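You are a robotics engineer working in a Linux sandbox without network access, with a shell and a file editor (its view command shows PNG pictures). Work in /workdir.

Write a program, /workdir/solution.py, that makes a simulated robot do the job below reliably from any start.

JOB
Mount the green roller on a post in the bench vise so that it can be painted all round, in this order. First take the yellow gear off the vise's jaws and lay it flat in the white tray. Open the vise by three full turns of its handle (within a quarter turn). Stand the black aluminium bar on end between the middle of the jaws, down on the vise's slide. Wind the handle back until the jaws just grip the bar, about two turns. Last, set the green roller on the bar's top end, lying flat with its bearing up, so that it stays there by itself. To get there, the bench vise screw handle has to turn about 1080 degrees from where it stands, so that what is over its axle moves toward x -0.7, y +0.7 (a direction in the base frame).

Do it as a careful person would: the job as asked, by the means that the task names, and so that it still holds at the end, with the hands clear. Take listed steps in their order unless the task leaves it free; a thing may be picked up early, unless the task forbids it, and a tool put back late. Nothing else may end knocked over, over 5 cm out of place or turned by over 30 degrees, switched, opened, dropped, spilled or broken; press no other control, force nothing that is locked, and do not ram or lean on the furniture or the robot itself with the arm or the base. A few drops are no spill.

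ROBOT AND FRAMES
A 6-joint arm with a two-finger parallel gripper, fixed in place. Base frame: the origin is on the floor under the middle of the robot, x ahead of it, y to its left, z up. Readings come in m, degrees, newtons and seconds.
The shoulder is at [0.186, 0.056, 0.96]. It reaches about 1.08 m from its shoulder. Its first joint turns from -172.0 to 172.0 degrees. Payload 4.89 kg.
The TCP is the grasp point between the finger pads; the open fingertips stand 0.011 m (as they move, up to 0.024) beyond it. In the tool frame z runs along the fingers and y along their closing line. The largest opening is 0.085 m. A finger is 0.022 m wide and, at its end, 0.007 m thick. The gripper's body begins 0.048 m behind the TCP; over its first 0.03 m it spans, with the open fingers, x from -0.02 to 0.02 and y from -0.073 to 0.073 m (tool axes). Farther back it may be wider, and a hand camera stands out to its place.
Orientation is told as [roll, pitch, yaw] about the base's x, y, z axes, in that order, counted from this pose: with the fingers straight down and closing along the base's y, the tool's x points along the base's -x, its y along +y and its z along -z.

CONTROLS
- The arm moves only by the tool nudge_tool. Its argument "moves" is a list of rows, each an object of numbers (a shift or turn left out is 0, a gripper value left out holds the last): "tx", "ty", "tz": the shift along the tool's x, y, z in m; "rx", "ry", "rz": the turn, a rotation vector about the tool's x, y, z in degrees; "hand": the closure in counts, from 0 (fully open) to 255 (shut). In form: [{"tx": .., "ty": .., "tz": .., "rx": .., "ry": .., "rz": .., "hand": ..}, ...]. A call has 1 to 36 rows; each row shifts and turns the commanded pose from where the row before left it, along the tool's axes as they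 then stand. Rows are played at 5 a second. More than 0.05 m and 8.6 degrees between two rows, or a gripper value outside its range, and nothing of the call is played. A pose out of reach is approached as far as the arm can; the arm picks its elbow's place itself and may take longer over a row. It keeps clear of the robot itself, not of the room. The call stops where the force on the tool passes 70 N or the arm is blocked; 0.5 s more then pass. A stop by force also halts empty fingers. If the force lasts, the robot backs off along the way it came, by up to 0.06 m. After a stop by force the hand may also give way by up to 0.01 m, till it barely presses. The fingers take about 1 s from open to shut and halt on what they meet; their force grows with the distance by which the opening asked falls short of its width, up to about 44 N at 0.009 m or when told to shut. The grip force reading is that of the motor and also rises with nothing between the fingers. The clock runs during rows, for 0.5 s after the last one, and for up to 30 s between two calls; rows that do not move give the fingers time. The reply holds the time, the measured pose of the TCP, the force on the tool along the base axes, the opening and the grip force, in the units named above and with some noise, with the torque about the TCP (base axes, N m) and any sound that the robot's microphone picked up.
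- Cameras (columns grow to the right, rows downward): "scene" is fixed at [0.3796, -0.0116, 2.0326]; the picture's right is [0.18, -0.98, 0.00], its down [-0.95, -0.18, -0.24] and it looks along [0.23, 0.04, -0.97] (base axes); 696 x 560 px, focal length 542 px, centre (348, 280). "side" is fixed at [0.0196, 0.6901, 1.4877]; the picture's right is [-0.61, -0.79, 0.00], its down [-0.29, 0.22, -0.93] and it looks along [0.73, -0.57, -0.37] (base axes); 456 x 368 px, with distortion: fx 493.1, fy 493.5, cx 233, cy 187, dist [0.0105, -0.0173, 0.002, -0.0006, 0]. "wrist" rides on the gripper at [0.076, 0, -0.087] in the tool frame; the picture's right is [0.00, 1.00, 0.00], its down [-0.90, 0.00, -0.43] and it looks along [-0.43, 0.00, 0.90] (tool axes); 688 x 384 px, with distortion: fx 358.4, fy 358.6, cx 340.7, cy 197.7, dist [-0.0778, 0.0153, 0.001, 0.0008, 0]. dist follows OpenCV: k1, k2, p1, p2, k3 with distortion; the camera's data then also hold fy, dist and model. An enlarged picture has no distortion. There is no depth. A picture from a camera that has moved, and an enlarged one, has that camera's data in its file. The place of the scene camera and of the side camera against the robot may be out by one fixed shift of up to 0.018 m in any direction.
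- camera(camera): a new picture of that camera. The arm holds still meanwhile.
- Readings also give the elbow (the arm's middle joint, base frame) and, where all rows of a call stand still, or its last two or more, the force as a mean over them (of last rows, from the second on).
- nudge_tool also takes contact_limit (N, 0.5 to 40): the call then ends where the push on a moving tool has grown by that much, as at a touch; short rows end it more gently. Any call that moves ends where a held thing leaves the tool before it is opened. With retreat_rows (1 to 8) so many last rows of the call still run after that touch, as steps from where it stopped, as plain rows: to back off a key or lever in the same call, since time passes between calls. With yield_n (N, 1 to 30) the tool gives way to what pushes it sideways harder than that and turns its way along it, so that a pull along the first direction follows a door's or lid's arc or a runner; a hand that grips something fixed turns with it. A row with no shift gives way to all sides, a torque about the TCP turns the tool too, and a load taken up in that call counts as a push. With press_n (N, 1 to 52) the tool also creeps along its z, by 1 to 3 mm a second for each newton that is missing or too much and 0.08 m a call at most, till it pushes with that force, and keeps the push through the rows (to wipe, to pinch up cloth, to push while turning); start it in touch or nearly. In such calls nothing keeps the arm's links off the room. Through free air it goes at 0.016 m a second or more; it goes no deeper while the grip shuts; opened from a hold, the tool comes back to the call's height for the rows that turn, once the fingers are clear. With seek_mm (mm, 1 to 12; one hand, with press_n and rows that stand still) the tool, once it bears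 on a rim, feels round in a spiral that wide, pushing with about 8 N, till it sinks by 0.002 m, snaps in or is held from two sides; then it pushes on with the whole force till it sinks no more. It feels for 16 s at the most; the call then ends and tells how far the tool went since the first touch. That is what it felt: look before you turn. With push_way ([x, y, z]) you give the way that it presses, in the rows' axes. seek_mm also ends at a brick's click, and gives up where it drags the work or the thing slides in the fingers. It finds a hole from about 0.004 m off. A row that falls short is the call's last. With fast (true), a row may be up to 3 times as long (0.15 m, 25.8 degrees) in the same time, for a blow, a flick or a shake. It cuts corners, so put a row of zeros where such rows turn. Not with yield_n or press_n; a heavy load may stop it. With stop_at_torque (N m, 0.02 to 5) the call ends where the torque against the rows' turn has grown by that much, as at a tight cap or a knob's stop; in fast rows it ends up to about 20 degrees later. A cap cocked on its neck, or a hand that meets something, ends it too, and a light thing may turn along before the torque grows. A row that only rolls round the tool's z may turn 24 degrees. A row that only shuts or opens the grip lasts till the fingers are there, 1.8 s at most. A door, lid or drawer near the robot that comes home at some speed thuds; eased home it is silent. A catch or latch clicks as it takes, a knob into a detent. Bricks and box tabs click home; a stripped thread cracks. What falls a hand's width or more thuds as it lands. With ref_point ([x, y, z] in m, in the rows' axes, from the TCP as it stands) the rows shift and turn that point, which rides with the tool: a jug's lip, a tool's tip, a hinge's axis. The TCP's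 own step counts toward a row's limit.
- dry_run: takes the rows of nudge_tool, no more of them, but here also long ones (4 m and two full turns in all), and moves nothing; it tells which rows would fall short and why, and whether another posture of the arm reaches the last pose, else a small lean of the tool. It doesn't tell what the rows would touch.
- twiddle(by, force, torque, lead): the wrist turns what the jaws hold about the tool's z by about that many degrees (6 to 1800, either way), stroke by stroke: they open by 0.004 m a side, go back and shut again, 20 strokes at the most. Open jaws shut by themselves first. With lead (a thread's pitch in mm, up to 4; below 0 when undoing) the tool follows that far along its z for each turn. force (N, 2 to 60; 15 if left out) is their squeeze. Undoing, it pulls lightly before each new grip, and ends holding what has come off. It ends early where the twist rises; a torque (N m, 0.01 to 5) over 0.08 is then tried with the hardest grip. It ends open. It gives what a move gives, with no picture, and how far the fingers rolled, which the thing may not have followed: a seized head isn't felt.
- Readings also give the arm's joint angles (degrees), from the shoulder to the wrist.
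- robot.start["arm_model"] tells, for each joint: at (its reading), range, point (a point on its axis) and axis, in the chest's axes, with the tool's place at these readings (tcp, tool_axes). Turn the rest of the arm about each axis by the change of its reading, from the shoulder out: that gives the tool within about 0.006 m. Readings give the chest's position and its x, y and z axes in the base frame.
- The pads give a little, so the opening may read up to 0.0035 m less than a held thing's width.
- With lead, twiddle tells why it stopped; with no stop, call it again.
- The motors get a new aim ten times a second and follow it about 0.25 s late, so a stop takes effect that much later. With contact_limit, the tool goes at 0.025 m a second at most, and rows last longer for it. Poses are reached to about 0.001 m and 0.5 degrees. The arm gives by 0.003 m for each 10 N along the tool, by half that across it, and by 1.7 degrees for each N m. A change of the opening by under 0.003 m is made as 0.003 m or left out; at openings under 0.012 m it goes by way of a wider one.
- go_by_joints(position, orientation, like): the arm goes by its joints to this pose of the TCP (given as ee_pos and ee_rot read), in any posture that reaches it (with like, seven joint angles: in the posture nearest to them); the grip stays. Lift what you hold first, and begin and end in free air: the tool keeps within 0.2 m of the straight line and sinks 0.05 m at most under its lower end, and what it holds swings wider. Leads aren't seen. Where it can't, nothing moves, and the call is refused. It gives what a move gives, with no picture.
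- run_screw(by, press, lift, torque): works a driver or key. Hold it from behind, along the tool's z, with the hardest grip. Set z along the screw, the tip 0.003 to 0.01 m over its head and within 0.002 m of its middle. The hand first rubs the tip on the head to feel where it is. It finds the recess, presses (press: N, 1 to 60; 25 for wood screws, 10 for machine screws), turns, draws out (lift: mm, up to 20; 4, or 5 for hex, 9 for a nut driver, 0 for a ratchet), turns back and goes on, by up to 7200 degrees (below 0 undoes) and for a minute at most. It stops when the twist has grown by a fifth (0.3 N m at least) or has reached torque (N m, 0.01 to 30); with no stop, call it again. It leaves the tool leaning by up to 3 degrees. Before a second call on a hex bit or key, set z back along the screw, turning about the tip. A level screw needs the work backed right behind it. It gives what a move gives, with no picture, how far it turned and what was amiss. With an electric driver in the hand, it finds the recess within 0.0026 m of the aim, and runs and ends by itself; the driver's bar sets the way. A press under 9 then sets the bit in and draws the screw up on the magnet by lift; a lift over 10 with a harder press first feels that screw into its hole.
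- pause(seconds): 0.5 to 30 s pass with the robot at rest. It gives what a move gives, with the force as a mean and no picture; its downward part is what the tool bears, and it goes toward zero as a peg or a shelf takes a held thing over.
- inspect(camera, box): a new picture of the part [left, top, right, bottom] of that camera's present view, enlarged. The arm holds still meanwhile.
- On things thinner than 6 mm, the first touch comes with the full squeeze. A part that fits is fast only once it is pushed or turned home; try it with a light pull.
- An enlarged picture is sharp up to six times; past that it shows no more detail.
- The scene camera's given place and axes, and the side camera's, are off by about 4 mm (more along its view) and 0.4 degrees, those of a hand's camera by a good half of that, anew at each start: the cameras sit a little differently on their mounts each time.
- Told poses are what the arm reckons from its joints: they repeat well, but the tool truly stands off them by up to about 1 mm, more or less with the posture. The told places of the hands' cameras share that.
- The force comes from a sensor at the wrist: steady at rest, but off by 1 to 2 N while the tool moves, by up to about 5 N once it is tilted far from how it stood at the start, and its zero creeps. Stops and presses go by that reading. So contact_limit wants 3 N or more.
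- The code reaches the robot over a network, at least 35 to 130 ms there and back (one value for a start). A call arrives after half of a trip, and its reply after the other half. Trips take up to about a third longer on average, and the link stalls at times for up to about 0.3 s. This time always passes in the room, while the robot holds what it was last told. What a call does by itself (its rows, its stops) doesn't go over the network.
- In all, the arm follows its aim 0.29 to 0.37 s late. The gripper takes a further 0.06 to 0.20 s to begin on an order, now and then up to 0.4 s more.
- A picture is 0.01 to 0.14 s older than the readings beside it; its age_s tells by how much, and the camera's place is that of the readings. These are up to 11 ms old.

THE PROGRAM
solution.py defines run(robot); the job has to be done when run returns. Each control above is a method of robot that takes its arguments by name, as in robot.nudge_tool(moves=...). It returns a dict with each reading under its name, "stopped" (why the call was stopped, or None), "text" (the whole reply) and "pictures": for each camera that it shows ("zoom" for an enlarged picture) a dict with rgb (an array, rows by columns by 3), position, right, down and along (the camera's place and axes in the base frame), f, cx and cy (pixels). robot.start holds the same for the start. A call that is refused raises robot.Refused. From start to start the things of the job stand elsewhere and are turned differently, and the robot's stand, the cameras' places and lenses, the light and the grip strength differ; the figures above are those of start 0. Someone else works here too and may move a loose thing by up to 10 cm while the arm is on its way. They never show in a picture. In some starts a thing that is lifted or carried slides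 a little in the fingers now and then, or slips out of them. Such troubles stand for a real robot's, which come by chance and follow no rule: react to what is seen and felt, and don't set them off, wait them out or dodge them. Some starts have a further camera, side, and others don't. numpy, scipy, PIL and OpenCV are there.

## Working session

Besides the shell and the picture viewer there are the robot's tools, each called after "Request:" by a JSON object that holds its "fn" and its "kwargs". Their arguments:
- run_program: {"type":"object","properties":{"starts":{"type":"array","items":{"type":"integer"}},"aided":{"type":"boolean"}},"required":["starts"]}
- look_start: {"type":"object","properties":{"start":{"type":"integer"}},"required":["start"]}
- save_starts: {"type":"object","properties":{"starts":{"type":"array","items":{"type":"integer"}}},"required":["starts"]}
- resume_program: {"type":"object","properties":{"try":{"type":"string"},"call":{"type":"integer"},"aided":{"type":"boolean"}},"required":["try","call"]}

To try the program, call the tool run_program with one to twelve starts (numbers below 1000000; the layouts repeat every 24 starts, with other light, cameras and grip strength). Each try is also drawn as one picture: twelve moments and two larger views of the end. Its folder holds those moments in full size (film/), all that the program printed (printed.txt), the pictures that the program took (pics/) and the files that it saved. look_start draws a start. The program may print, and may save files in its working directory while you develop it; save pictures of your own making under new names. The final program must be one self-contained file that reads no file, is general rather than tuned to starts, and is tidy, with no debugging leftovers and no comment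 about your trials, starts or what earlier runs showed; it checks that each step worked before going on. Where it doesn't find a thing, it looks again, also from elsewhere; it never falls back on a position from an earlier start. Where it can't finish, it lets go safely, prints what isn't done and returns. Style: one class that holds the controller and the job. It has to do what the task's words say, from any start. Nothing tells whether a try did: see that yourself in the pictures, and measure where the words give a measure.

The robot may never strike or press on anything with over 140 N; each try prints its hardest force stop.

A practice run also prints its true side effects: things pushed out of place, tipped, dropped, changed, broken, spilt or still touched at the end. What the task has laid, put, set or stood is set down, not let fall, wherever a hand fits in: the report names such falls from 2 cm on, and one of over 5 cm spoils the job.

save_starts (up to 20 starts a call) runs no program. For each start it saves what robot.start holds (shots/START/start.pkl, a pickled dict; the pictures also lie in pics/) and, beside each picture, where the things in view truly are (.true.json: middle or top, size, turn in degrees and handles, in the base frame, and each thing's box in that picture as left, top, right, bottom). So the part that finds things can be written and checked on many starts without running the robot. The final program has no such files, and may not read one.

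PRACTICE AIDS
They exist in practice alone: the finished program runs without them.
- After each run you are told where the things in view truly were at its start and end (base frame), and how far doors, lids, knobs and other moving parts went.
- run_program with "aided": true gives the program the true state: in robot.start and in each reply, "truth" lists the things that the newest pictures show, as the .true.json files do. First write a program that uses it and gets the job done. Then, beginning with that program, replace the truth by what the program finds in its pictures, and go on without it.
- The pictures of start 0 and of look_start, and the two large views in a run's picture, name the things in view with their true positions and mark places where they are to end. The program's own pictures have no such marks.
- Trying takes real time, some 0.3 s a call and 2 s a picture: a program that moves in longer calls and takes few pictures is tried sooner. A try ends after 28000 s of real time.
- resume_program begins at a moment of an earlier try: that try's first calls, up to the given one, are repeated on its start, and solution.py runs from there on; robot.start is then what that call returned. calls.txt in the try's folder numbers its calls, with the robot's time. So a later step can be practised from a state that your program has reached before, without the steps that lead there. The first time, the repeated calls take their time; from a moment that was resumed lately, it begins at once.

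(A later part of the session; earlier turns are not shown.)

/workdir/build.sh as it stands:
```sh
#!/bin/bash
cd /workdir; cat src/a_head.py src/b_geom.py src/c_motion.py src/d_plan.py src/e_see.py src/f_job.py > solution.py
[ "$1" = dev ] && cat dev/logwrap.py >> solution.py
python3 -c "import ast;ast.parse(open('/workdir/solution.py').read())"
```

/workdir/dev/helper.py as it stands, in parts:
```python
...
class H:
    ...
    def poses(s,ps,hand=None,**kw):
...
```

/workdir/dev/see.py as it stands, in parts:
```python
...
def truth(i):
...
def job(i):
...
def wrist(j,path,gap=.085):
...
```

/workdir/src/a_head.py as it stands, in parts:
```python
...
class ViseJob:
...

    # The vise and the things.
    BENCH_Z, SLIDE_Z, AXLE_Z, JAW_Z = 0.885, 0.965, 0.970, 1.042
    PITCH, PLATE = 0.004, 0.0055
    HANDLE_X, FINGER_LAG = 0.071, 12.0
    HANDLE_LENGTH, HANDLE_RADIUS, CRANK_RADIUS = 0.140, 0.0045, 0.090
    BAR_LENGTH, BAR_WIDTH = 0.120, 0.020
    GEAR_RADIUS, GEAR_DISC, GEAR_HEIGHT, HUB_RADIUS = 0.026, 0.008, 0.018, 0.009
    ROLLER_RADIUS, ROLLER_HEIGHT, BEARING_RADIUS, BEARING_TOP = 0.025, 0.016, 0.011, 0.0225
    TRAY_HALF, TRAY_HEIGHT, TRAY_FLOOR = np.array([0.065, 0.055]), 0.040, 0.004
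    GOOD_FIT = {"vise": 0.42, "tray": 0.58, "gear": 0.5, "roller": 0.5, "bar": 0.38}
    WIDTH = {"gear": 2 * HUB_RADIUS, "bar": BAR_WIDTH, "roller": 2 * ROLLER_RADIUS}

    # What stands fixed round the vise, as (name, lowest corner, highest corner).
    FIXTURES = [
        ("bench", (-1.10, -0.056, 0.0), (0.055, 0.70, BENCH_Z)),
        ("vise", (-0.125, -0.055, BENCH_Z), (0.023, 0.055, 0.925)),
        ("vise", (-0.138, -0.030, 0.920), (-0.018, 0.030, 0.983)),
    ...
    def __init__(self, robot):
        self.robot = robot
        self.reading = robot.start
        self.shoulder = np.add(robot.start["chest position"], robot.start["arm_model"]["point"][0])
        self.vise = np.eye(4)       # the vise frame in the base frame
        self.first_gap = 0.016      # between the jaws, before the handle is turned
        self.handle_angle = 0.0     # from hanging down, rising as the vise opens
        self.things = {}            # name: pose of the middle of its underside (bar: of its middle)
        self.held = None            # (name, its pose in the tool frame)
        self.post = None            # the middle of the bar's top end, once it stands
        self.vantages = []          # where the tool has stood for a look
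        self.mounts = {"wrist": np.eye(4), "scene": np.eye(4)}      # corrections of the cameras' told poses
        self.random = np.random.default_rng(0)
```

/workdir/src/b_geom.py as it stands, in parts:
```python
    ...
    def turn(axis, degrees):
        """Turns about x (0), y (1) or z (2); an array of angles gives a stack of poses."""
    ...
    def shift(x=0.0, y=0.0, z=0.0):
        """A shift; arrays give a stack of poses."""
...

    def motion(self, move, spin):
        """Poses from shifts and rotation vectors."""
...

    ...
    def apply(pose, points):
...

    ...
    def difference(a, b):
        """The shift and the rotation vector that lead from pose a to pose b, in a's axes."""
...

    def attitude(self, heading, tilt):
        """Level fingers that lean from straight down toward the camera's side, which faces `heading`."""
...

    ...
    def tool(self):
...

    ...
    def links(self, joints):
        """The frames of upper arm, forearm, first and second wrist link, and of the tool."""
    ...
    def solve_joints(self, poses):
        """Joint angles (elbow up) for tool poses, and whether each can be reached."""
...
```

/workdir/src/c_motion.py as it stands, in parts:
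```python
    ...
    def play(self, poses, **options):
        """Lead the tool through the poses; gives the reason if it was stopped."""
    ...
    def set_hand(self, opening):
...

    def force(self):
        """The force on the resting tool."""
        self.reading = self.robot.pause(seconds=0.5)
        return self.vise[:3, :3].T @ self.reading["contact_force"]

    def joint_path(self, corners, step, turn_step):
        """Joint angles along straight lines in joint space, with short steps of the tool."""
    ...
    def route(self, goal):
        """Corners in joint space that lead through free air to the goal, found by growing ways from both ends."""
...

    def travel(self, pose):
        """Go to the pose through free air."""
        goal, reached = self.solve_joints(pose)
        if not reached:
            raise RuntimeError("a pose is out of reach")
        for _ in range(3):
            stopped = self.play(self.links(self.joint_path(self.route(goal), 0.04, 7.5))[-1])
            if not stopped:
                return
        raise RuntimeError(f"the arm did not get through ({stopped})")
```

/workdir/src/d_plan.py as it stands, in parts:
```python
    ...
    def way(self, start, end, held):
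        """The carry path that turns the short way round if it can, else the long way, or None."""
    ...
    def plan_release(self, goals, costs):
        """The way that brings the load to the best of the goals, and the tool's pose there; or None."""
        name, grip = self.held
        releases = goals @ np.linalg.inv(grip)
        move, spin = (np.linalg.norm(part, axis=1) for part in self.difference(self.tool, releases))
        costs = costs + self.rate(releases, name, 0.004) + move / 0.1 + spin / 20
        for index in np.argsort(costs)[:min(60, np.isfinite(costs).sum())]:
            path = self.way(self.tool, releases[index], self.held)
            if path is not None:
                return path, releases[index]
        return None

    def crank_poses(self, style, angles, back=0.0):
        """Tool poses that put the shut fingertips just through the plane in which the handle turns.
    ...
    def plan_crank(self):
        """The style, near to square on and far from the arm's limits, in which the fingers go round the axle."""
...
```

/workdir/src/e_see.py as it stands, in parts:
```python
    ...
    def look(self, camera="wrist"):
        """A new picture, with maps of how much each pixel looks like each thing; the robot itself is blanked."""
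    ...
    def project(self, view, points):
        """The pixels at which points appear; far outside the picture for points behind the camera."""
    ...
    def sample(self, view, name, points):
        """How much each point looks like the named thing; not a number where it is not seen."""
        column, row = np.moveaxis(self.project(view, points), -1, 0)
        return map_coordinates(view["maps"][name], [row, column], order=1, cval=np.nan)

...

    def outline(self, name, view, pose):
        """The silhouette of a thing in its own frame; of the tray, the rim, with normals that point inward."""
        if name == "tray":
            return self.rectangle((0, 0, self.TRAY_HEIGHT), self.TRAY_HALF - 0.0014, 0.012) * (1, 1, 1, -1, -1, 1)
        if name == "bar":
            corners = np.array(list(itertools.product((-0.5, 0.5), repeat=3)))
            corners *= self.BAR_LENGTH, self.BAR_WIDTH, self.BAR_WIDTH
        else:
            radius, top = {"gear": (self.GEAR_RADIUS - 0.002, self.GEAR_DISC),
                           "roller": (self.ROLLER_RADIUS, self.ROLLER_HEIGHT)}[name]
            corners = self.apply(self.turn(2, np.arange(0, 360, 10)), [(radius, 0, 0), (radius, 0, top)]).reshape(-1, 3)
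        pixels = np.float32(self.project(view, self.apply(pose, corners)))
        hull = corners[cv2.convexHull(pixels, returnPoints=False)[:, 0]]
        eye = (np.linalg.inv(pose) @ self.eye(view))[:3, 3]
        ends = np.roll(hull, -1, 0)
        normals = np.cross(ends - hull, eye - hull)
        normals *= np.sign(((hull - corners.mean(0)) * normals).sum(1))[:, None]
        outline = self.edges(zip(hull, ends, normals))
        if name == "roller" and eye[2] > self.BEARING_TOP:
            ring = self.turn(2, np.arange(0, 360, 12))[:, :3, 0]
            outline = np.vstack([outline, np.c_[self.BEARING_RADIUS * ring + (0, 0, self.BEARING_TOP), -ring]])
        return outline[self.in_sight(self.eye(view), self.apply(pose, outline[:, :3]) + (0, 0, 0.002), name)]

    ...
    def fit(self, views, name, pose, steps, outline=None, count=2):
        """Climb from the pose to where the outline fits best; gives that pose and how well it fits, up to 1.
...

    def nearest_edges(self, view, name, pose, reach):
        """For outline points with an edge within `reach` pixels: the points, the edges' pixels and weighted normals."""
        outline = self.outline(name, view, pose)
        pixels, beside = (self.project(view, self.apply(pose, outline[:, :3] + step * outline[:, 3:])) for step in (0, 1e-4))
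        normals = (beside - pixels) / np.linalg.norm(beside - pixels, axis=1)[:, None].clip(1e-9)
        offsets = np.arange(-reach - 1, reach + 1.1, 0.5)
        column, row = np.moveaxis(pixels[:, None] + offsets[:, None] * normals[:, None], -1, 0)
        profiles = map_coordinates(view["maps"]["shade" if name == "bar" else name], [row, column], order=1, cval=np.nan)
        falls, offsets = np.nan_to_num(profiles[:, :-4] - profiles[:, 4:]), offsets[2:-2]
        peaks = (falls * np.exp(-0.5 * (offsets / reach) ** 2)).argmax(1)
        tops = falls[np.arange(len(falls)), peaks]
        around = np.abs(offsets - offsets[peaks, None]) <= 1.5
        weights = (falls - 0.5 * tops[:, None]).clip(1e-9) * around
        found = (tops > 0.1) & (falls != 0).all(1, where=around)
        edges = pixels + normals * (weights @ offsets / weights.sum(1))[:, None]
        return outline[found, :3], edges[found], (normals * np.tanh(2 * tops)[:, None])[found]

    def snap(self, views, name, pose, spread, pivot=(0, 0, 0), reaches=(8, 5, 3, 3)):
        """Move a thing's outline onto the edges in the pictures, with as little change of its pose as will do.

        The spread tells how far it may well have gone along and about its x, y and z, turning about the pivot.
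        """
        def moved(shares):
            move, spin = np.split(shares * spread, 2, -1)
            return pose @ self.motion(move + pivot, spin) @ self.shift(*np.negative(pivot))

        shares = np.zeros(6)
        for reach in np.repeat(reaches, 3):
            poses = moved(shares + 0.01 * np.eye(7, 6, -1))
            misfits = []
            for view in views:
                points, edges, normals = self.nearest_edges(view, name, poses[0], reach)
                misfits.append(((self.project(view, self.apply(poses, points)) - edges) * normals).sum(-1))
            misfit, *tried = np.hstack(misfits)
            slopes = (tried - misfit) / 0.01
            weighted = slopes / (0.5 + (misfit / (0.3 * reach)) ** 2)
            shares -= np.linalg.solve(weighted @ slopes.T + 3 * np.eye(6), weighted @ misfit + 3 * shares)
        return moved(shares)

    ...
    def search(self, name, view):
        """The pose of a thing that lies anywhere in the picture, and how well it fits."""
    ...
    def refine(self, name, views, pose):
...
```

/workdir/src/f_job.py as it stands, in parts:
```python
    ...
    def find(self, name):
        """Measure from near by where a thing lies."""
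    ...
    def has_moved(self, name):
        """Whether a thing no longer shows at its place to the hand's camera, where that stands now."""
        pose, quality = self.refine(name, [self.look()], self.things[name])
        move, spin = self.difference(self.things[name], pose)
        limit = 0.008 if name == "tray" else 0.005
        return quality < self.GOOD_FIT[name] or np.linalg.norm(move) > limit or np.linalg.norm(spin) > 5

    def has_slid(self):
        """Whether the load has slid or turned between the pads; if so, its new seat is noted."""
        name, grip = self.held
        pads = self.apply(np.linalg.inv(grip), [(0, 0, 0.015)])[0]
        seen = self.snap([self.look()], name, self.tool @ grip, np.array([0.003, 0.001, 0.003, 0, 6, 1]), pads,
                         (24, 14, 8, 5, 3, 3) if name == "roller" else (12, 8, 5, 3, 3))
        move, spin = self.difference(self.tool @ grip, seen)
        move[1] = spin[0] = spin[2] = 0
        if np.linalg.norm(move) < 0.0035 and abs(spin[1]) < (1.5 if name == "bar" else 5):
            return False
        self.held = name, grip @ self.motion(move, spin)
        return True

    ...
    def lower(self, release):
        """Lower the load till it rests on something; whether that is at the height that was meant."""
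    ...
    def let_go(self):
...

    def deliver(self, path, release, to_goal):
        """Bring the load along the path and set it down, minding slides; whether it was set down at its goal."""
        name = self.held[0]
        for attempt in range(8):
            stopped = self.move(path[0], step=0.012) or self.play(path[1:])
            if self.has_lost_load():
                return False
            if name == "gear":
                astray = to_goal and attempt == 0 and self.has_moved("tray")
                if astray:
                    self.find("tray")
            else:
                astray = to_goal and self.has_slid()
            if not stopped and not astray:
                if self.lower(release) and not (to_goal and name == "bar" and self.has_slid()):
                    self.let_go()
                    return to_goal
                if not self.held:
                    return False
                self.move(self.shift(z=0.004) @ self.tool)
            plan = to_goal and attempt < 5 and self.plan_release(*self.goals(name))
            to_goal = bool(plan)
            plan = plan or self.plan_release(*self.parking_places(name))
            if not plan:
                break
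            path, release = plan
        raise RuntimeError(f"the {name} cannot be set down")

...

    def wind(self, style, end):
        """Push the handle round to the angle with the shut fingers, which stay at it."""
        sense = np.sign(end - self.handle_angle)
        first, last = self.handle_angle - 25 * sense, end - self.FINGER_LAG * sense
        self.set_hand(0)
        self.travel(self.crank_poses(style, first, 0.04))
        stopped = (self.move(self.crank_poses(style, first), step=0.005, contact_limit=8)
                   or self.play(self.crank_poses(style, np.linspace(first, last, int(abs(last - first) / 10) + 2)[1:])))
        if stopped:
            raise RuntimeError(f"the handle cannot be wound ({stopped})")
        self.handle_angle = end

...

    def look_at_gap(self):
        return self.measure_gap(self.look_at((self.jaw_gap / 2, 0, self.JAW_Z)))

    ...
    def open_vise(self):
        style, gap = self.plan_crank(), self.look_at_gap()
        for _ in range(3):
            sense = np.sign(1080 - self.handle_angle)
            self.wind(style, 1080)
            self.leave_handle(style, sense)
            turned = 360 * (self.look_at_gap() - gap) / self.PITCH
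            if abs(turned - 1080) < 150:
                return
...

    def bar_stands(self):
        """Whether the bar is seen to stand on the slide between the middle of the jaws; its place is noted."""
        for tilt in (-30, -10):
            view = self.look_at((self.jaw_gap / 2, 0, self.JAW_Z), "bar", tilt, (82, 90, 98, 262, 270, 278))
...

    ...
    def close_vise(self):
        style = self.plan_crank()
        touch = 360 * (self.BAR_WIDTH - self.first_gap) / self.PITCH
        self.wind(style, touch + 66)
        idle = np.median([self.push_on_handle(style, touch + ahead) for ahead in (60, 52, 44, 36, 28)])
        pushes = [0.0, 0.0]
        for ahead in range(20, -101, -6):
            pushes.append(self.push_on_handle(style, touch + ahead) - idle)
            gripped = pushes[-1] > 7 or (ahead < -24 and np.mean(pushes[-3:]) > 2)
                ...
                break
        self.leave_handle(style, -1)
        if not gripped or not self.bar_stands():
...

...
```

```bash
cd /workdir && cp -r src src_v015 && python3 - <<'E'
import re
def sub(f,a,b):
    s=open(f).read(); assert s.count(a)==1,(f,a,s.count(a)); open(f,'w').write(s.replace(a,b))
# motion
sub('src/c_motion.py','''    def force(self):
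        """The force on the resting tool."""
        self.reading = self.robot.pause(seconds=0.5)
        return self.vise[:3, :3].T @ self.reading["contact_force"]

''','')
sub('src/c_motion.py','''    def travel(self, pose):
        """Go to the pose through free air."""
        goal, reached = self.solve_joints(pose)
        if not reached:
            raise RuntimeError("a pose is out of reach")
        for _ in range(3):
            stopped = self.play(self.links(self.joint_path(self.route(goal), 0.04, 7.5))[-1])
''','''    def free_path(self, pose):
        """Tool poses that lead through free air to the pose."""
        goal, reached = self.solve_joints(pose)
        if not reached:
            raise RuntimeError("a pose is out of reach")
        return self.links(self.joint_path(self.route(goal), 0.04, 7.5))[-1]

    def travel(self, pose):
        for _ in range(3):
            stopped = self.play(self.free_path(pose))
''')
# plan
sub('src/d_plan.py','''        for index in np.argsort(costs)[:min(60, np.isfinite(costs).sum())]:
            path = self.way(self.tool, releases[index], self.held)
            if path is not None:
                return path, releases[index]
        return None
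''','''        releases = releases[np.argsort(costs)[:min(60, np.isfinite(costs).sum())]]
        for release in releases:
            path = self.way(self.tool, release, self.held)
            if path is not None:
                return path, release
        for release in releases:
            above = self.way(release, release, self.held)
            if above is not None:
                return self.free_path(above[-1]), release
        return None
''')
# see
sub('src/e_see.py','''    def outline(self, name, view, pose):''','''    def bearing_outline(self):
        """The edges between the dark and the bright rings of the roller's bearing, with normals toward the bright."""
        ring = self.turn(2, np.arange(0, 360, 12))[:, :3, 0]
        return np.vstack([np.c_[radius * ring + (0, 0, self.BEARING_TOP), side * ring]
                          for radius, side in zip(self.BEARING_RINGS, (-1, 1, -1, 1))])

    def outline(self, name, view, pose):''')
sub('src/e_see.py','''            ring = self.turn(2, np.arange(0, 360, 12))[:, :3, 0]
            outline = np.vstack([outline, np.c_[self.BEARING_RADIUS * ring + (0, 0, self.BEARING_TOP), -ring]])
''','''            outline = np.vstack([outline, self.bearing_outline()[:30]])
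''')
sub('src/e_see.py','''    def nearest_edges(self, view, name, pose, reach):
        """For outline points with an edge within `reach` pixels: the points, the edges' pixels and weighted normals."""
        outline = self.outline(name, view, pose)
''','''    def nearest_edges(self, view, name, outline, pose, reach):
        """For outline points with an edge within `reach` pixels: the points, the edges' pixels and weighted normals."""
''')
sub('src/e_see.py','''view["maps"]["shade" if name == "bar" else name]''','''view["maps"][name]''')
sub('src/e_see.py','''found = (tops > 0.1) &''','''found = (tops > (0.1 if name == "shade" else 0.6)) &''')
sub('src/e_see.py','''            for view in views:
                points, edges, normals = self.nearest_edges(view, name, poses[0], reach)
                misfits.append(((self.project(view, self.apply(poses, points)) - edges) * normals).sum(-1))
''','''            for view in views:
                silhouette = self.outline(name, view, poses[0])
                marks = {"shade": silhouette} if name == "bar" else {name: silhouette, "shade": self.bearing_outline()}
                for likeness, outline in marks.items():
                    points, edges, normals = self.nearest_edges(view, likeness, outline, poses[0], reach)
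                    misfits.append(((self.project(view, self.apply(poses, points)) - edges) * normals).sum(-1))
''')
sub('src/a_head.py','''    ROLLER_RADIUS, ROLLER_HEIGHT, BEARING_RADIUS, BEARING_TOP = 0.025, 0.016, 0.011, 0.0225
''','''    ROLLER_RADIUS, ROLLER_HEIGHT, BEARING_TOP = 0.025, 0.016, 0.0225
    BEARING_RINGS = (0.011, 0.0087, 0.006, 0.00365)
''')
sub('src/a_head.py','''        self.things = {} ''','''        self.style = None           # how the hand stands to push the handle round
        self.things = {} ''')
# job
sub('src/f_job.py','''        pose, quality = self.refine(name, [self.look()], self.things[name])
        move, spin = self.difference(self.things[name], pose)
        limit = 0.008 if name == "tray" else 0.005
        return quality < self.GOOD_FIT[name] or np.linalg.norm(move) > limit or np.linalg.norm(spin) > 5
''','''        view, noted = self.look(), self.things[name]
        pose, quality = self.refine(name, [view], noted)
        if quality < self.GOOD_FIT[name] and (quality < 0.25 or self.search(name, view)[1] > quality + 0.15):
            return True
        move, spin = self.difference(noted, pose)
        return np.linalg.norm(move) > (0.008 if name == "tray" else 0.005) or np.linalg.norm(spin) > 5
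''')
sub('src/f_job.py','''        pads = self.apply(np.linalg.inv(grip), [(0, 0, 0.015)])[0]
        seen = self.snap([self.look()], name, self.tool @ grip, np.array([0.003, 0.001, 0.003, 0, 6, 1]), pads,
                         (24, 14, 8, 5, 3, 3) if name == "roller" else (12, 8, 5, 3, 3))
''','''        views, seen, reaches = [self.look()], self.tool @ grip, (12, 8, 5, 3, 3)
        if name == "roller":
            seen, reaches = self.fit(views, "shade", seen, (0.0007, 0, 0, 0, 2, 0), self.bearing_outline(), 15)[0], (3, 3, 2)
        pads = self.apply(np.linalg.inv(grip), [(0, 0, 0.015)])[0]
        seen = self.snap(views, name, seen, np.array([0.003, 0.001, 0.003, 0, 6, 1]), pads, reaches)
''')
sub('src/f_job.py','''                if self.lower(release) and not (to_goal and name == "bar" and self.has_slid()):
                    self.let_go()
                    return to_goal
                if not self.held:
                    return False
                self.move(self.shift(z=0.004) @ self.tool)
''','''                if self.lower(release):
                    self.let_go()
                    return to_goal
                if not self.held:
                    return False
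                self.move(path[-1], step=0.012)
                if name == "gear":
                    self.find("tray")
''')
s=open('src/f_job.py').read()
a=s.index('    def wind(self, style, end):'); b=s.index('    def look_at_gap(self):')
s=s[:a]+'''    def wind(self, end):
        """Push the handle round to the angle with the shut fingers, which stay at it."""
        sense = np.sign(end - self.handle_angle)
        first, last = self.handle_angle - 25 * sense, end - self.FINGER_LAG * sense
        angles = np.linspace(first, last, int(abs(last - first) / 10) + 2)
        self.set_hand(0)
        self.travel(self.crank_poses(self.style, first, 0.04))
        stopped = (self.move(self.crank_poses(self.style, first), step=0.005, contact_limit=8)
                   or self.play(self.crank_poses(self.style, angles[1:])))
        if stopped:
            raise RuntimeError(f"the handle cannot be wound ({stopped})")
        self.handle_angle = end

    def leave_handle(self, sense):
        angle = self.handle_angle - (self.FINGER_LAG + 8) * sense
        self.move(self.crank_poses(self.style, angle), self.crank_poses(self.style, angle, 0.04))

    def push_on_handle(self, angle):
        """Close the vise to the angle; gives the force on the fingers as they rest there."""
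        self.play(self.crank_poses(self.style, np.full(5, angle + self.FINGER_LAG)))
        self.handle_angle = angle
        return self.vise[:3, :3].T @ self.reading["contact_force"]

'''+s[b:]
open('src/f_job.py','w').write(s)
sub('src/f_job.py','''        style, gap = self.plan_crank(), self.look_at_gap()''','''        self.style, gap = self.plan_crank(), self.look_at_gap()''')
sub('src/f_job.py','''            self.wind(style, 1080)
            self.leave_handle(style, sense)''','''            self.wind(1080)
            self.leave_handle(sense)''')
sub('src/f_job.py','''        style = self.plan_crank()
        touch = 360 * (self.BAR_WIDTH - self.first_gap) / self.PITCH
        self.wind(style, touch + 66)
        idle = np.median([self.push_on_handle(style, touch + ahead) for ahead in (60, 52, 44, 36, 28)])
''','''        touch = 360 * (self.BAR_WIDTH - self.first_gap) / self.PITCH
        self.wind(touch + 66)
        idle = np.median([self.push_on_handle(touch + ahead) for ahead in (60, 52, 44, 36, 28)], 0)
''')
sub('src/f_job.py','''            pushes.append(self.push_on_handle(style, touch + ahead) - idle)''','''            pushes.append((self.push_on_handle(touch + ahead) - idle) @ self.turn(0, touch + ahead)[:3, 1])''')
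sub('src/f_job.py','''        self.leave_handle(style, -1)''','''        self.leave_handle(-1)''')
sub('src/f_job.py','''for tilt in (-30, -10):''','''for tilt in (-5, -25):''')
E
cat > dev/t.py <<'E'
import sys,re; sys.path.insert(0,'/workdir/dev')
from see import *
for run,n,g in (('014_start0',137,(2.8,23.7,10)),('015_start2',120,(-2.8,23.7,-10)),('015_start5',196,(5.9,24.2,20)),('015_start5',199,(5.9,24.2,20)),('015_start5',202,(5.9,24.2,20)),('015_start6',118,(-2.8,23.7,-10)),('015_start7',117,(2.8,23.7,10)),('015_start8',134,(-5.9,24.2,-20))):
    i=int(run.split('start')[1]); j=job(i); T,th=truth(i); j.vise=T
    L=open(f'runs/{run}/log.txt').read(); m=re.search(r'mount \(array\((.*?)\), array\((.*?)\)\)',L); j.mounts['wrist']=j.motion(np.array(eval(m[1])),np.array(eval(m[2])))
    wrist(j,f'runs/{run}/pics/{n}_wrist.png',.049)
    grip=j.shift(g[0]/1000,0,g[1]/1000)@np.linalg.inv(j.attitude(0,g[2]))
    out=[]
    for dx,dz,a in ((0,0,0),(4,0,0),(-5,2,0),(0,0,12),(3,-3,-12)):
        j.held='roller',grip@j.motion(np.array([dx,0,dz])/1000,np.array([0,a,0]))
        snap=j.snap; got=[]
        j.snap=lambda *a,**k: got.append(snap(*a,**k)) or got[-1]
        t=time.time(); r=j.has_slid(); del j.snap
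        mv,sp=j.difference(j.tool@grip,got[0]); out.append(f"{int(r)} {1000*mv[0]:.1f},{1000*mv[2]:.1f},{sp[1]:.1f}")
    print(run,n,' | '.join(out),f'{time.time()-t:.2f}s')
E
python3 dev/t.py
```

```text
014_start0 137 1 1.8,0.9,-19.1 | 1 1.8,0.9,-19.1 | 1 1.8,1.0,-19.1 | 1 1.8,0.9,-19.1 | 1 1.7,0.8,-19.1 0.23s
015_start2 120 1 -1.6,-0.3,19.6 | 1 -1.6,-0.3,19.6 | 1 -1.3,-0.2,19.5 | 1 -1.5,-0.3,19.6 | 1 -2.1,-0.6,20.0 0.26s
015_start5 196 1 -0.8,-1.7,-39.3 | 1 -0.8,-1.6,-39.3 | 1 -0.8,-1.6,-39.4 | 1 -0.8,-1.6,-39.4 | 1 -0.9,-2.0,-39.3 0.25s
015_start5 199 1 -1.0,-2.2,-39.3 | 1 -1.0,-2.1,-39.3 | 1 -1.0,-2.1,-39.3 | 1 -1.0,-2.2,-39.3 | 1 -1.1,-2.3,-39.2 0.25s
015_start5 202 1 -1.0,-2.1,-39.3 | 1 -1.0,-2.1,-39.3 | 1 -1.0,-2.1,-39.3 | 1 -1.0,-2.1,-39.3 | 1 -1.1,-2.3,-39.2 0.31s
015_start6 118 1 -1.9,-0.5,20.1 | 1 -1.9,-0.5,20.1 | 1 -1.7,-0.4,20.0 | 1 -1.9,-0.4,20.1 | 1 -2.2,-0.6,20.3 0.25s
015_start7 117 1 -0.2,-0.2,-19.0 | 1 -0.2,-0.2,-19.0 | 1 -0.0,0.0,-19.1 | 1 -0.2,-0.2,-19.0 | 1 -0.3,-0.4,-18.9 0.25s
015_start8 134 1 -0.3,-1.6,39.4 | 1 -0.4,-1.6,39.5 | 1 -1.0,-1.8,40.1 | 1 -1.2,-1.3,41.3 | 1 -0.1,-1.5,39.3 0.23s
```

```bash
cd /workdir && ./build.sh dev
```

```text
(no output)
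```

Request:
{"fn": "run_program", "kwargs": {"starts": [1,3,4,5,9,10]}}

```text
start 1: the program ran to its end; ended at 281 s after 111 calls; force stops 0; side effects: none; picture: runs/016_start1/film.png
truly, at the start (base frame, m): printed gear middle [0.32, -0.6, 1.051], turned 180.0 degrees; flake tray top [0.93, -0.605, 0.889], turned -90.0 degrees; bench vise screw handle middle [0.236, -0.595, 0.927], turned to 360.0 degrees (shut -1080.0, open 5400.0); profile offcut middle [0.587, -0.613, 0.895], turned 138.0 degrees; bench vise jaws top [0.317, -0.595, 0.977], turned 180.0 degrees; printed roller middle [0.81, -0.6, 0.893], turned 180.0 degrees
truly, at the end (base frame, m): printed gear middle [0.93, -0.607, 0.898], turned -150.0 degrees; flake tray top [0.93, -0.605, 0.889], turned -90.0 degrees; bench vise screw handle middle [0.233, -0.574, 0.932], turned to 691.1 degrees (shut -1080.0, open 5400.0); profile offcut middle [0.313, -0.597, 1.025], turned -89.0 degrees; bench vise jaws top [0.317, -0.595, 0.977], turned 180.0 degrees; printed roller middle [0.312, -0.596, 1.093], turned 134.0 degrees; second printed roller bearing middle [0.312, -0.596, 1.104], slid to 0.0 (shut 0.0, open 0.006); bench vise jaw middle [0.34, -0.595, 0.965], slid to 0.0077 (shut -0.012, open 0.06); green-trim printer print button middle [0.471, -0.867, 1.296], slid to -0.0 (shut 0.0, open 0.003); green-trim printer home button middle [0.498, -0.867, 1.296], slid to -0.0 (shut 0.0, open 0.003); green-trim printer unload button middle [0.525, -0.867, 1.296], slid to -0.0 (shut 0.0, open 0.003); green-trim printer load button middle [0.552, -0.867, 1.296], slid to -0.0 (shut 0.0, open 0.003); green-trim printer heat button middle [0.579, -0.867, 1.296],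 slid to -0.0 (shut 0.0, open 0.003); green-trim printer print head middle [0.595, -0.834, 1.103], slid to 0.0 (shut -0.08, open 0.14); test cube middle [0.565, -0.775, 0.973], turned -170.0 degrees; green-trim printer gantry middle [0.615, -0.856, 1.1], slid to -0.0 (shut -0.09, open 0.095)
truly, parts that move: bench vise screw handle turns from -1080 (shut) to 5400 (open) degrees: 360 at the start, 360 to 1440.2 on the way, 691.1 at the end; bench vise jaw slides from -12 (shut) to 60 (open) mm: 4 at the start, 4 to 16 on the way, 7.7 at the end; green-trim printer print button slides from 0 (shut) to 3 (open) mm: -0 at the start, -0 to -0 on the way, -0 at the end; green-trim printer home button slides from 0 (shut) to 3 (open) mm: -0 at the start, -0 to -0 on the way, -0 at the end; green-trim printer unload button slides from 0 (shut) to 3 (open) mm: -0 at the start, -0 to -0 on the way, -0 at the end; green-trim printer print head slides from -80 (shut) to 140 (open) mm: 0 at the start, 0 to 0 on the way, 0 at the end; green-trim printer load button slides from 0 (shut) to 3 (open) mm: -0 at the start, -0 to -0 on the way, -0 at the end; green-trim printer heat button slides from 0 (shut) to 3 (open) mm: -0 at the start, -0 to -0 on the way, -0 at the end
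The roller is mounted on the bar.

start 3: the program ran to its end; ended at 281 s after 110 calls; force stops 0; side effects: none; picture: runs/016_start3/film.png
truly, at the start (base frame, m): printed gear middle [0.55, 0.32, 1.051], turned -90.0 degrees; flake tray top [0.542, 0.944, 0.889], turned -9.0 degrees; bench vise screw handle middle [0.545, 0.237, 0.927], turned to 360.0 degrees (shut -1080.0, open 5400.0); profile offcut middle [0.556, 0.611, 0.895], turned -74.0 degrees; bench vise jaws top [0.545, 0.317, 0.977], turned -90.0 degrees; printed roller middle [0.55, 0.81, 0.893], turned -90.0 degrees; bench vise jaw middle [0.545, 0.344, 0.965], slid to 0.004 (shut -0.012, open 0.06)
truly, at the end (base frame, m): printed gear middle [0.542, 0.945, 0.898], turned 0.0 degrees; flake tray top [0.542, 0.944, 0.889], turned -9.0 degrees; bench vise screw handle middle [0.524, 0.233, 0.932], turned to 691.7 degrees (shut -1080.0, open 5400.0); profile offcut middle [0.548, 0.313, 1.025], turned 0.0 degrees; bench vise jaws top [0.545, 0.317, 0.977], turned -90.0 degrees; printed roller middle [0.542, 0.315, 1.093], turned -116.0 degrees; second printed roller bearing middle [0.542, 0.315, 1.104], slid to 0.0 (shut 0.0, open 0.006); bench vise jaw middle [0.545, 0.341, 0.965], slid to 0.0077 (shut -0.012, open 0.06); green-trim printer print button middle [0.817, 0.471, 1.296], slid to -0.0 (shut 0.0, open 0.003); green-trim printer home button middle [0.817, 0.498, 1.296], slid to -0.0 (shut 0.0, open 0.003); green-trim printer unload button middle [0.817, 0.525, 1.296], slid to -0.0 (shut 0.0, open 0.003); green-trim printer load button middle [0.817, 0.552, 1.296], slid to -0.0 (shut 0.0, open 0.003); green-trim printer heat button middle [0.817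, 0.579, 1.296], slid to -0.0 (shut 0.0, open 0.003); green-trim printer print head middle [0.784, 0.595, 1.103], slid to 0.0 (shut -0.08, open 0.14); test cube middle [0.725, 0.565, 0.973], turned -80.0 degrees
truly, parts that move: bench vise screw handle turns from -1080 (shut) to 5400 (open) degrees: 360 at the start, 360 to 1439.4 on the way, 691.7 at the end; bench vise jaw slides from -12 (shut) to 60 (open) mm: 4 at the start, 4 to 16 on the way, 7.7 at the end; green-trim printer print button slides from 0 (shut) to 3 (open) mm: -0 at the start, -0 to -0 on the way, -0 at the end; green-trim printer home button slides from 0 (shut) to 3 (open) mm: -0 at the start, -0 to -0 on the way, -0 at the end; green-trim printer print head slides from -80 (shut) to 140 (open) mm: 0 at the start, 0 to 0 on the way, 0 at the end; green-trim printer unload button slides from 0 (shut) to 3 (open) mm: -0 at the start, -0 to -0 on the way, -0 at the end; green-trim printer load button slides from 0 (shut) to 3 (open) mm: -0 at the start, -0 to -0 on the way, -0 at the end; green-trim printer heat button slides from 0 (shut) to 3 (open) mm: -0 at the start, -0 to -0 on the way, -0 at the end
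The roller is mounted on the bar.

start 4: the program ran to its end; ended at 332 s after 143 calls; force stops 0; side effects: none; picture: runs/016_start4/film.png
truly, at the start (base frame, m): printed gear middle [0.474, -0.658, 1.051], turned -135.0 degrees; flake tray top [0.968, -0.161, 0.889], turned 152.0 degrees; bench vise screw handle middle [0.411, -0.713, 0.927], turned to 360.0 degrees (shut -1080.0, open 5400.0); profile offcut middle [0.673, -0.462, 0.895], turned 144.0 degrees; bench vise jaws top [0.468, -0.656, 0.977], turned -135.0 degrees; printed roller middle [0.82, -0.311, 0.893], turned -135.0 degrees
truly, at the end (base frame, m): printed gear middle [0.968, -0.161, 0.898], turned -82.0 degrees; flake tray top [0.968, -0.161, 0.889], turned 151.0 degrees; bench vise screw handle middle [0.393, -0.7, 0.933], turned to 689.8 degrees (shut -1080.0, open 5400.0); profile offcut middle [0.463, -0.657, 1.025], turned 135.0 degrees; bench vise jaws top [0.468, -0.656, 0.977], turned -135.0 degrees; printed roller middle [0.462, -0.655, 1.093], turned -173.0 degrees; second printed roller bearing middle [0.462, -0.655, 1.104], slid to 0.0 (shut 0.0, open 0.006); green-trim printer print button middle [0.769, -0.739, 1.296], slid to -0.0 (shut 0.0, open 0.003); green-trim printer home button middle [0.788, -0.72, 1.296], slid to -0.0 (shut 0.0, open 0.003); bench vise jaw middle [0.485, -0.64, 0.965], slid to 0.0077 (shut -0.012, open 0.06); green-trim printer unload button middle [0.807, -0.701, 1.296], slid to -0.0 (shut 0.0, open 0.003); green-trim printer load button middle [0.826, -0.682, 1.296], slid to -0.0 (shut 0.0, open 0.003); green-trim printer heat button middle [0.845, -0.663, 1.296], slid to -0.0 (shut 0.0, open 0.003); green-trim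 printer print head middle [0.834, -0.629, 1.103], slid to 0.0 (shut -0.08, open 0.14); green-trim printer feed tube middle [0.874, -0.53, 1.244]; green-trim printer gantry middle [0.864, -0.629, 1.1], slid to -0.0 (shut -0.09, open 0.095)
truly, parts that move: bench vise screw handle turns from -1080 (shut) to 5400 (open) degrees: 360 at the start, 360 to 1438.2 on the way, 689.8 at the end; bench vise jaw slides from -12 (shut) to 60 (open) mm: 4 at the start, 4 to 16 on the way, 7.7 at the end; green-trim printer print button slides from 0 (shut) to 3 (open) mm: -0 at the start, -0 to -0 on the way, -0 at the end; green-trim printer home button slides from 0 (shut) to 3 (open) mm: -0 at the start, -0 to -0 on the way, -0 at the end; green-trim printer unload button slides from 0 (shut) to 3 (open) mm: -0 at the start, -0 to -0 on the way, -0 at the end; green-trim printer print head slides from -80 (shut) to 140 (open) mm: 0 at the start, 0 to 0 on the way, 0 at the end; green-trim printer load button slides from 0 (shut) to 3 (open) mm: -0 at the start, -0 to -0 on the way, -0 at the end; green-trim printer heat button slides from 0 (shut) to 3 (open) mm: -0 at the start, -0 to -0 on the way, -0 at the end
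The roller is mounted on the bar.

start 5: the program ran to its end; ended at 267 s after 102 calls; force stops 0; side effects: none; picture: runs/016_start5/film.png
truly, at the start (base frame, m): printed gear middle [0.37, -0.5, 1.051], turned 180.0 degrees; flake tray top [0.98, -0.505, 0.889], turned -90.0 degrees; bench vise screw handle middle [0.286, -0.495, 0.927], turned to 360.0 degrees (shut -1080.0, open 5400.0); profile offcut middle [0.77, -0.515, 0.895], turned -70.0 degrees; bench vise jaws top [0.367, -0.495, 0.977], turned 180.0 degrees; printed roller middle [0.86, -0.5, 0.893], turned 180.0 degrees; bench vise jaw middle [0.394, -0.495, 0.965], slid to 0.004 (shut -0.012, open 0.06)
truly, at the end (base frame, m): printed gear middle [0.981, -0.507, 0.898], turned -139.0 degrees; flake tray top [0.98, -0.505, 0.889], turned -90.0 degrees; bench vise screw handle middle [0.283, -0.474, 0.932], turned to 691.1 degrees (shut -1080.0, open 5400.0); profile offcut middle [0.363, -0.496, 1.025], turned 99.0 degrees; bench vise jaws top [0.367, -0.495, 0.977], turned 180.0 degrees; printed roller middle [0.363, -0.498, 1.093], turned 135.0 degrees; second printed roller bearing middle [0.363, -0.498, 1.104], slid to 0.0 (shut 0.0, open 0.006); bench vise jaw middle [0.39, -0.495, 0.965], slid to 0.0077 (shut -0.012, open 0.06); green-trim printer print button middle [0.521, -0.767, 1.296], slid to -0.0 (shut 0.0, open 0.003); green-trim printer home button middle [0.548, -0.767, 1.296], slid to -0.0 (shut 0.0, open 0.003); green-trim printer unload button middle [0.575, -0.767, 1.296], slid to -0.0 (shut 0.0, open 0.003); green-trim printer load button middle [0.602, -0.767, 1.296], slid to -0.0 (shut 0.0, open 0.003); green-trim printer heat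 button middle [0.629, -0.767, 1.296], slid to -0.0 (shut 0.0, open 0.003); green-trim printer print head middle [0.645, -0.734, 1.103], slid to 0.0 (shut -0.08, open 0.14); test cube middle [0.615, -0.675, 0.973], turned -170.0 degrees
truly, parts that move: bench vise screw handle turns from -1080 (shut) to 5400 (open) degrees: 360 at the start, 360 to 1442.4 on the way, 691.1 at the end; bench vise jaw slides from -12 (shut) to 60 (open) mm: 4 at the start, 4 to 16 on the way, 7.7 at the end; green-trim printer print button slides from 0 (shut) to 3 (open) mm: -0 at the start, -0 to -0 on the way, -0 at the end; green-trim printer home button slides from 0 (shut) to 3 (open) mm: -0 at the start, -0 to -0 on the way, -0 at the end; green-trim printer print head slides from -80 (shut) to 140 (open) mm: 0 at the start, 0 to 0 on the way, 0 at the end; green-trim printer unload button slides from 0 (shut) to 3 (open) mm: -0 at the start, -0 to -0 on the way, -0 at the end; green-trim printer load button slides from 0 (shut) to 3 (open) mm: -0 at the start, -0 to -0 on the way, -0 at the end; green-trim printer heat button slides from 0 (shut) to 3 (open) mm: -0 at the start, -0 to -0 on the way, -0 at the end
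The roller is mounted on the bar.

start 9: the program ran to its end; ended at 286 s after 115 calls; force stops 0; side effects: none; picture: runs/016_start9/film.png
truly, at the start (base frame, m): printed gear middle [0.544, -0.445, 1.051], turned -135.0 degrees; flake tray top [1.0, -0.006, 0.889], turned 134.0 degrees; bench vise screw handle middle [0.482, -0.501, 0.927], turned to 360.0 degrees (shut -1080.0, open 5400.0); profile offcut middle [0.833, -0.222, 0.895], turned -145.0 degrees; bench vise jaws top [0.539, -0.444, 0.977], turned -135.0 degrees; printed roller middle [0.891, -0.099, 0.893], turned -135.0 degrees
truly, at the end (base frame, m): printed gear middle [1.003, -0.008, 0.898], turned -75.0 degrees; flake tray top [1.0, -0.006, 0.889], turned 133.0 degrees; bench vise screw handle middle [0.465, -0.489, 0.932], turned to 691.2 degrees (shut -1080.0, open 5400.0); profile offcut middle [0.534, -0.444, 1.025], turned 136.0 degrees; printed roller middle [0.533, -0.443, 1.093], turned -172.0 degrees; second printed roller bearing middle [0.533, -0.443, 1.104], slid to 0.0 (shut 0.0, open 0.006); bench vise jaw middle [0.555, -0.427, 0.965], slid to 0.0077 (shut -0.012, open 0.06); green-trim printer print button middle [0.84, -0.527, 1.296], slid to -0.0 (shut 0.0, open 0.003); green-trim printer home button middle [0.859, -0.508, 1.296], slid to -0.0 (shut 0.0, open 0.003); green-trim printer unload button middle [0.878, -0.489, 1.296], slid to -0.0 (shut 0.0, open 0.003); green-trim printer load button middle [0.897, -0.47, 1.296], slid to -0.0 (shut 0.0, open 0.003); green-trim printer heat button middle [0.916, -0.451, 1.296], slid to -0.0 (shut 0.0, open 0.003); green-trim printer print head middle [0.904, -0.416, 1.103], slid to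 0.0 (shut -0.08, open 0.14); test cube middle [0.841, -0.396, 0.973], turned -125.0 degrees
truly, parts that move: bench vise screw handle turns from -1080 (shut) to 5400 (open) degrees: 360 at the start, 360 to 1438.7 on the way, 691.2 at the end; bench vise jaw slides from -12 (shut) to 60 (open) mm: 4 at the start, 4 to 16 on the way, 7.7 at the end; green-trim printer print button slides from 0 (shut) to 3 (open) mm: -0 at the start, -0 to -0 on the way, -0 at the end; green-trim printer home button slides from 0 (shut) to 3 (open) mm: -0 at the start, -0 to -0 on the way, -0 at the end; green-trim printer unload button slides from 0 (shut) to 3 (open) mm: -0 at the start, -0 to -0 on the way, -0 at the end; green-trim printer print head slides from -80 (shut) to 140 (open) mm: 0 at the start, 0 to 0 on the way, 0 at the end; green-trim printer load button slides from 0 (shut) to 3 (open) mm: -0 at the start, -0 to -0 on the way, -0 at the end; green-trim printer heat button slides from 0 (shut) to 3 (open) mm: -0 at the start, -0 to -0 on the way, -0 at the end
The roller is mounted on the bar.

start 10: the program ran to its end; ended at 265 s after 111 calls; force stops 0; side effects: none; picture: runs/016_start10/film.png
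truly, at the start (base frame, m): printed gear middle [0.445, 0.615, 1.051], turned -45.0 degrees; flake tray top [0.017, 1.05, 0.889], turned 45.0 degrees; bench vise screw handle middle [0.501, 0.553, 0.927], turned to 360.0 degrees (shut -1080.0, open 5400.0); profile offcut middle [0.205, 0.916, 0.895], turned 149.0 degrees; bench vise jaws top [0.444, 0.61, 0.977], turned -45.0 degrees; printed roller middle [0.099, 0.962, 0.893], turned -45.0 degrees
truly, at the end (base frame, m): printed gear middle [0.017, 1.051, 0.898], turned -15.0 degrees; flake tray top [0.017, 1.05, 0.889], turned 45.0 degrees; bench vise screw handle middle [0.488, 0.535, 0.932], turned to 691.1 degrees (shut -1080.0, open 5400.0); profile offcut middle [0.446, 0.606, 1.025], turned 45.0 degrees; bench vise jaws top [0.444, 0.61, 0.977], turned -45.0 degrees; printed roller middle [0.444, 0.605, 1.093], turned -52.0 degrees; second printed roller bearing middle [0.444, 0.605, 1.104], slid to 0.0 (shut 0.0, open 0.006); bench vise jaw middle [0.427, 0.626, 0.965], slid to 0.0077 (shut -0.012, open 0.06); green-trim printer unload button middle [0.489, 0.949, 1.296], slid to -0.0 (shut 0.0, open 0.003); green-trim printer load button middle [0.47, 0.968, 1.296], slid to -0.0 (shut 0.0, open 0.003); green-trim printer heat button middle [0.451, 0.987, 1.296], slid to -0.0 (shut 0.0, open 0.003); green-trim printer print head middle [0.416, 0.975, 1.103], slid to 0.0 (shut -0.08, open 0.14); test cube middle [0.396, 0.912, 0.973], turned -35.0 degrees
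truly, parts that move: bench vise screw handle turns from -1080 (shut) to 5400 (open) degrees: 360 at the start, 360 to 1438.5 on the way, 691.1 at the end; bench vise jaw slides from -12 (shut) to 60 (open) mm: 4 at the start, 4 to 16 on the way, 7.7 at the end; green-trim printer unload button slides from 0 (shut) to 3 (open) mm: -0 at the start, -0 to -0 on the way, -0 at the end; green-trim printer print head slides from -80 (shut) to 140 (open) mm: 0 at the start, 0 to 0 on the way, 0 at the end; green-trim printer load button slides from 0 (shut) to 3 (open) mm: -0 at the start, -0 to -0 on the way, -0 at the end; green-trim printer heat button slides from 0 (shut) to 3 (open) mm: -0 at the start, -0 to -0 on the way, -0 at the end; green-trim printer gantry slides from -90 (shut) to 95 (open) mm: -0 at the start, -0 to -0 on the way, -0 at the end; green-trim printer bed slides from -20 (shut) to 120 (open) mm: -0 at the start, -0 to -0 on the way, -0 at the end
The roller is mounted on the bar.
```

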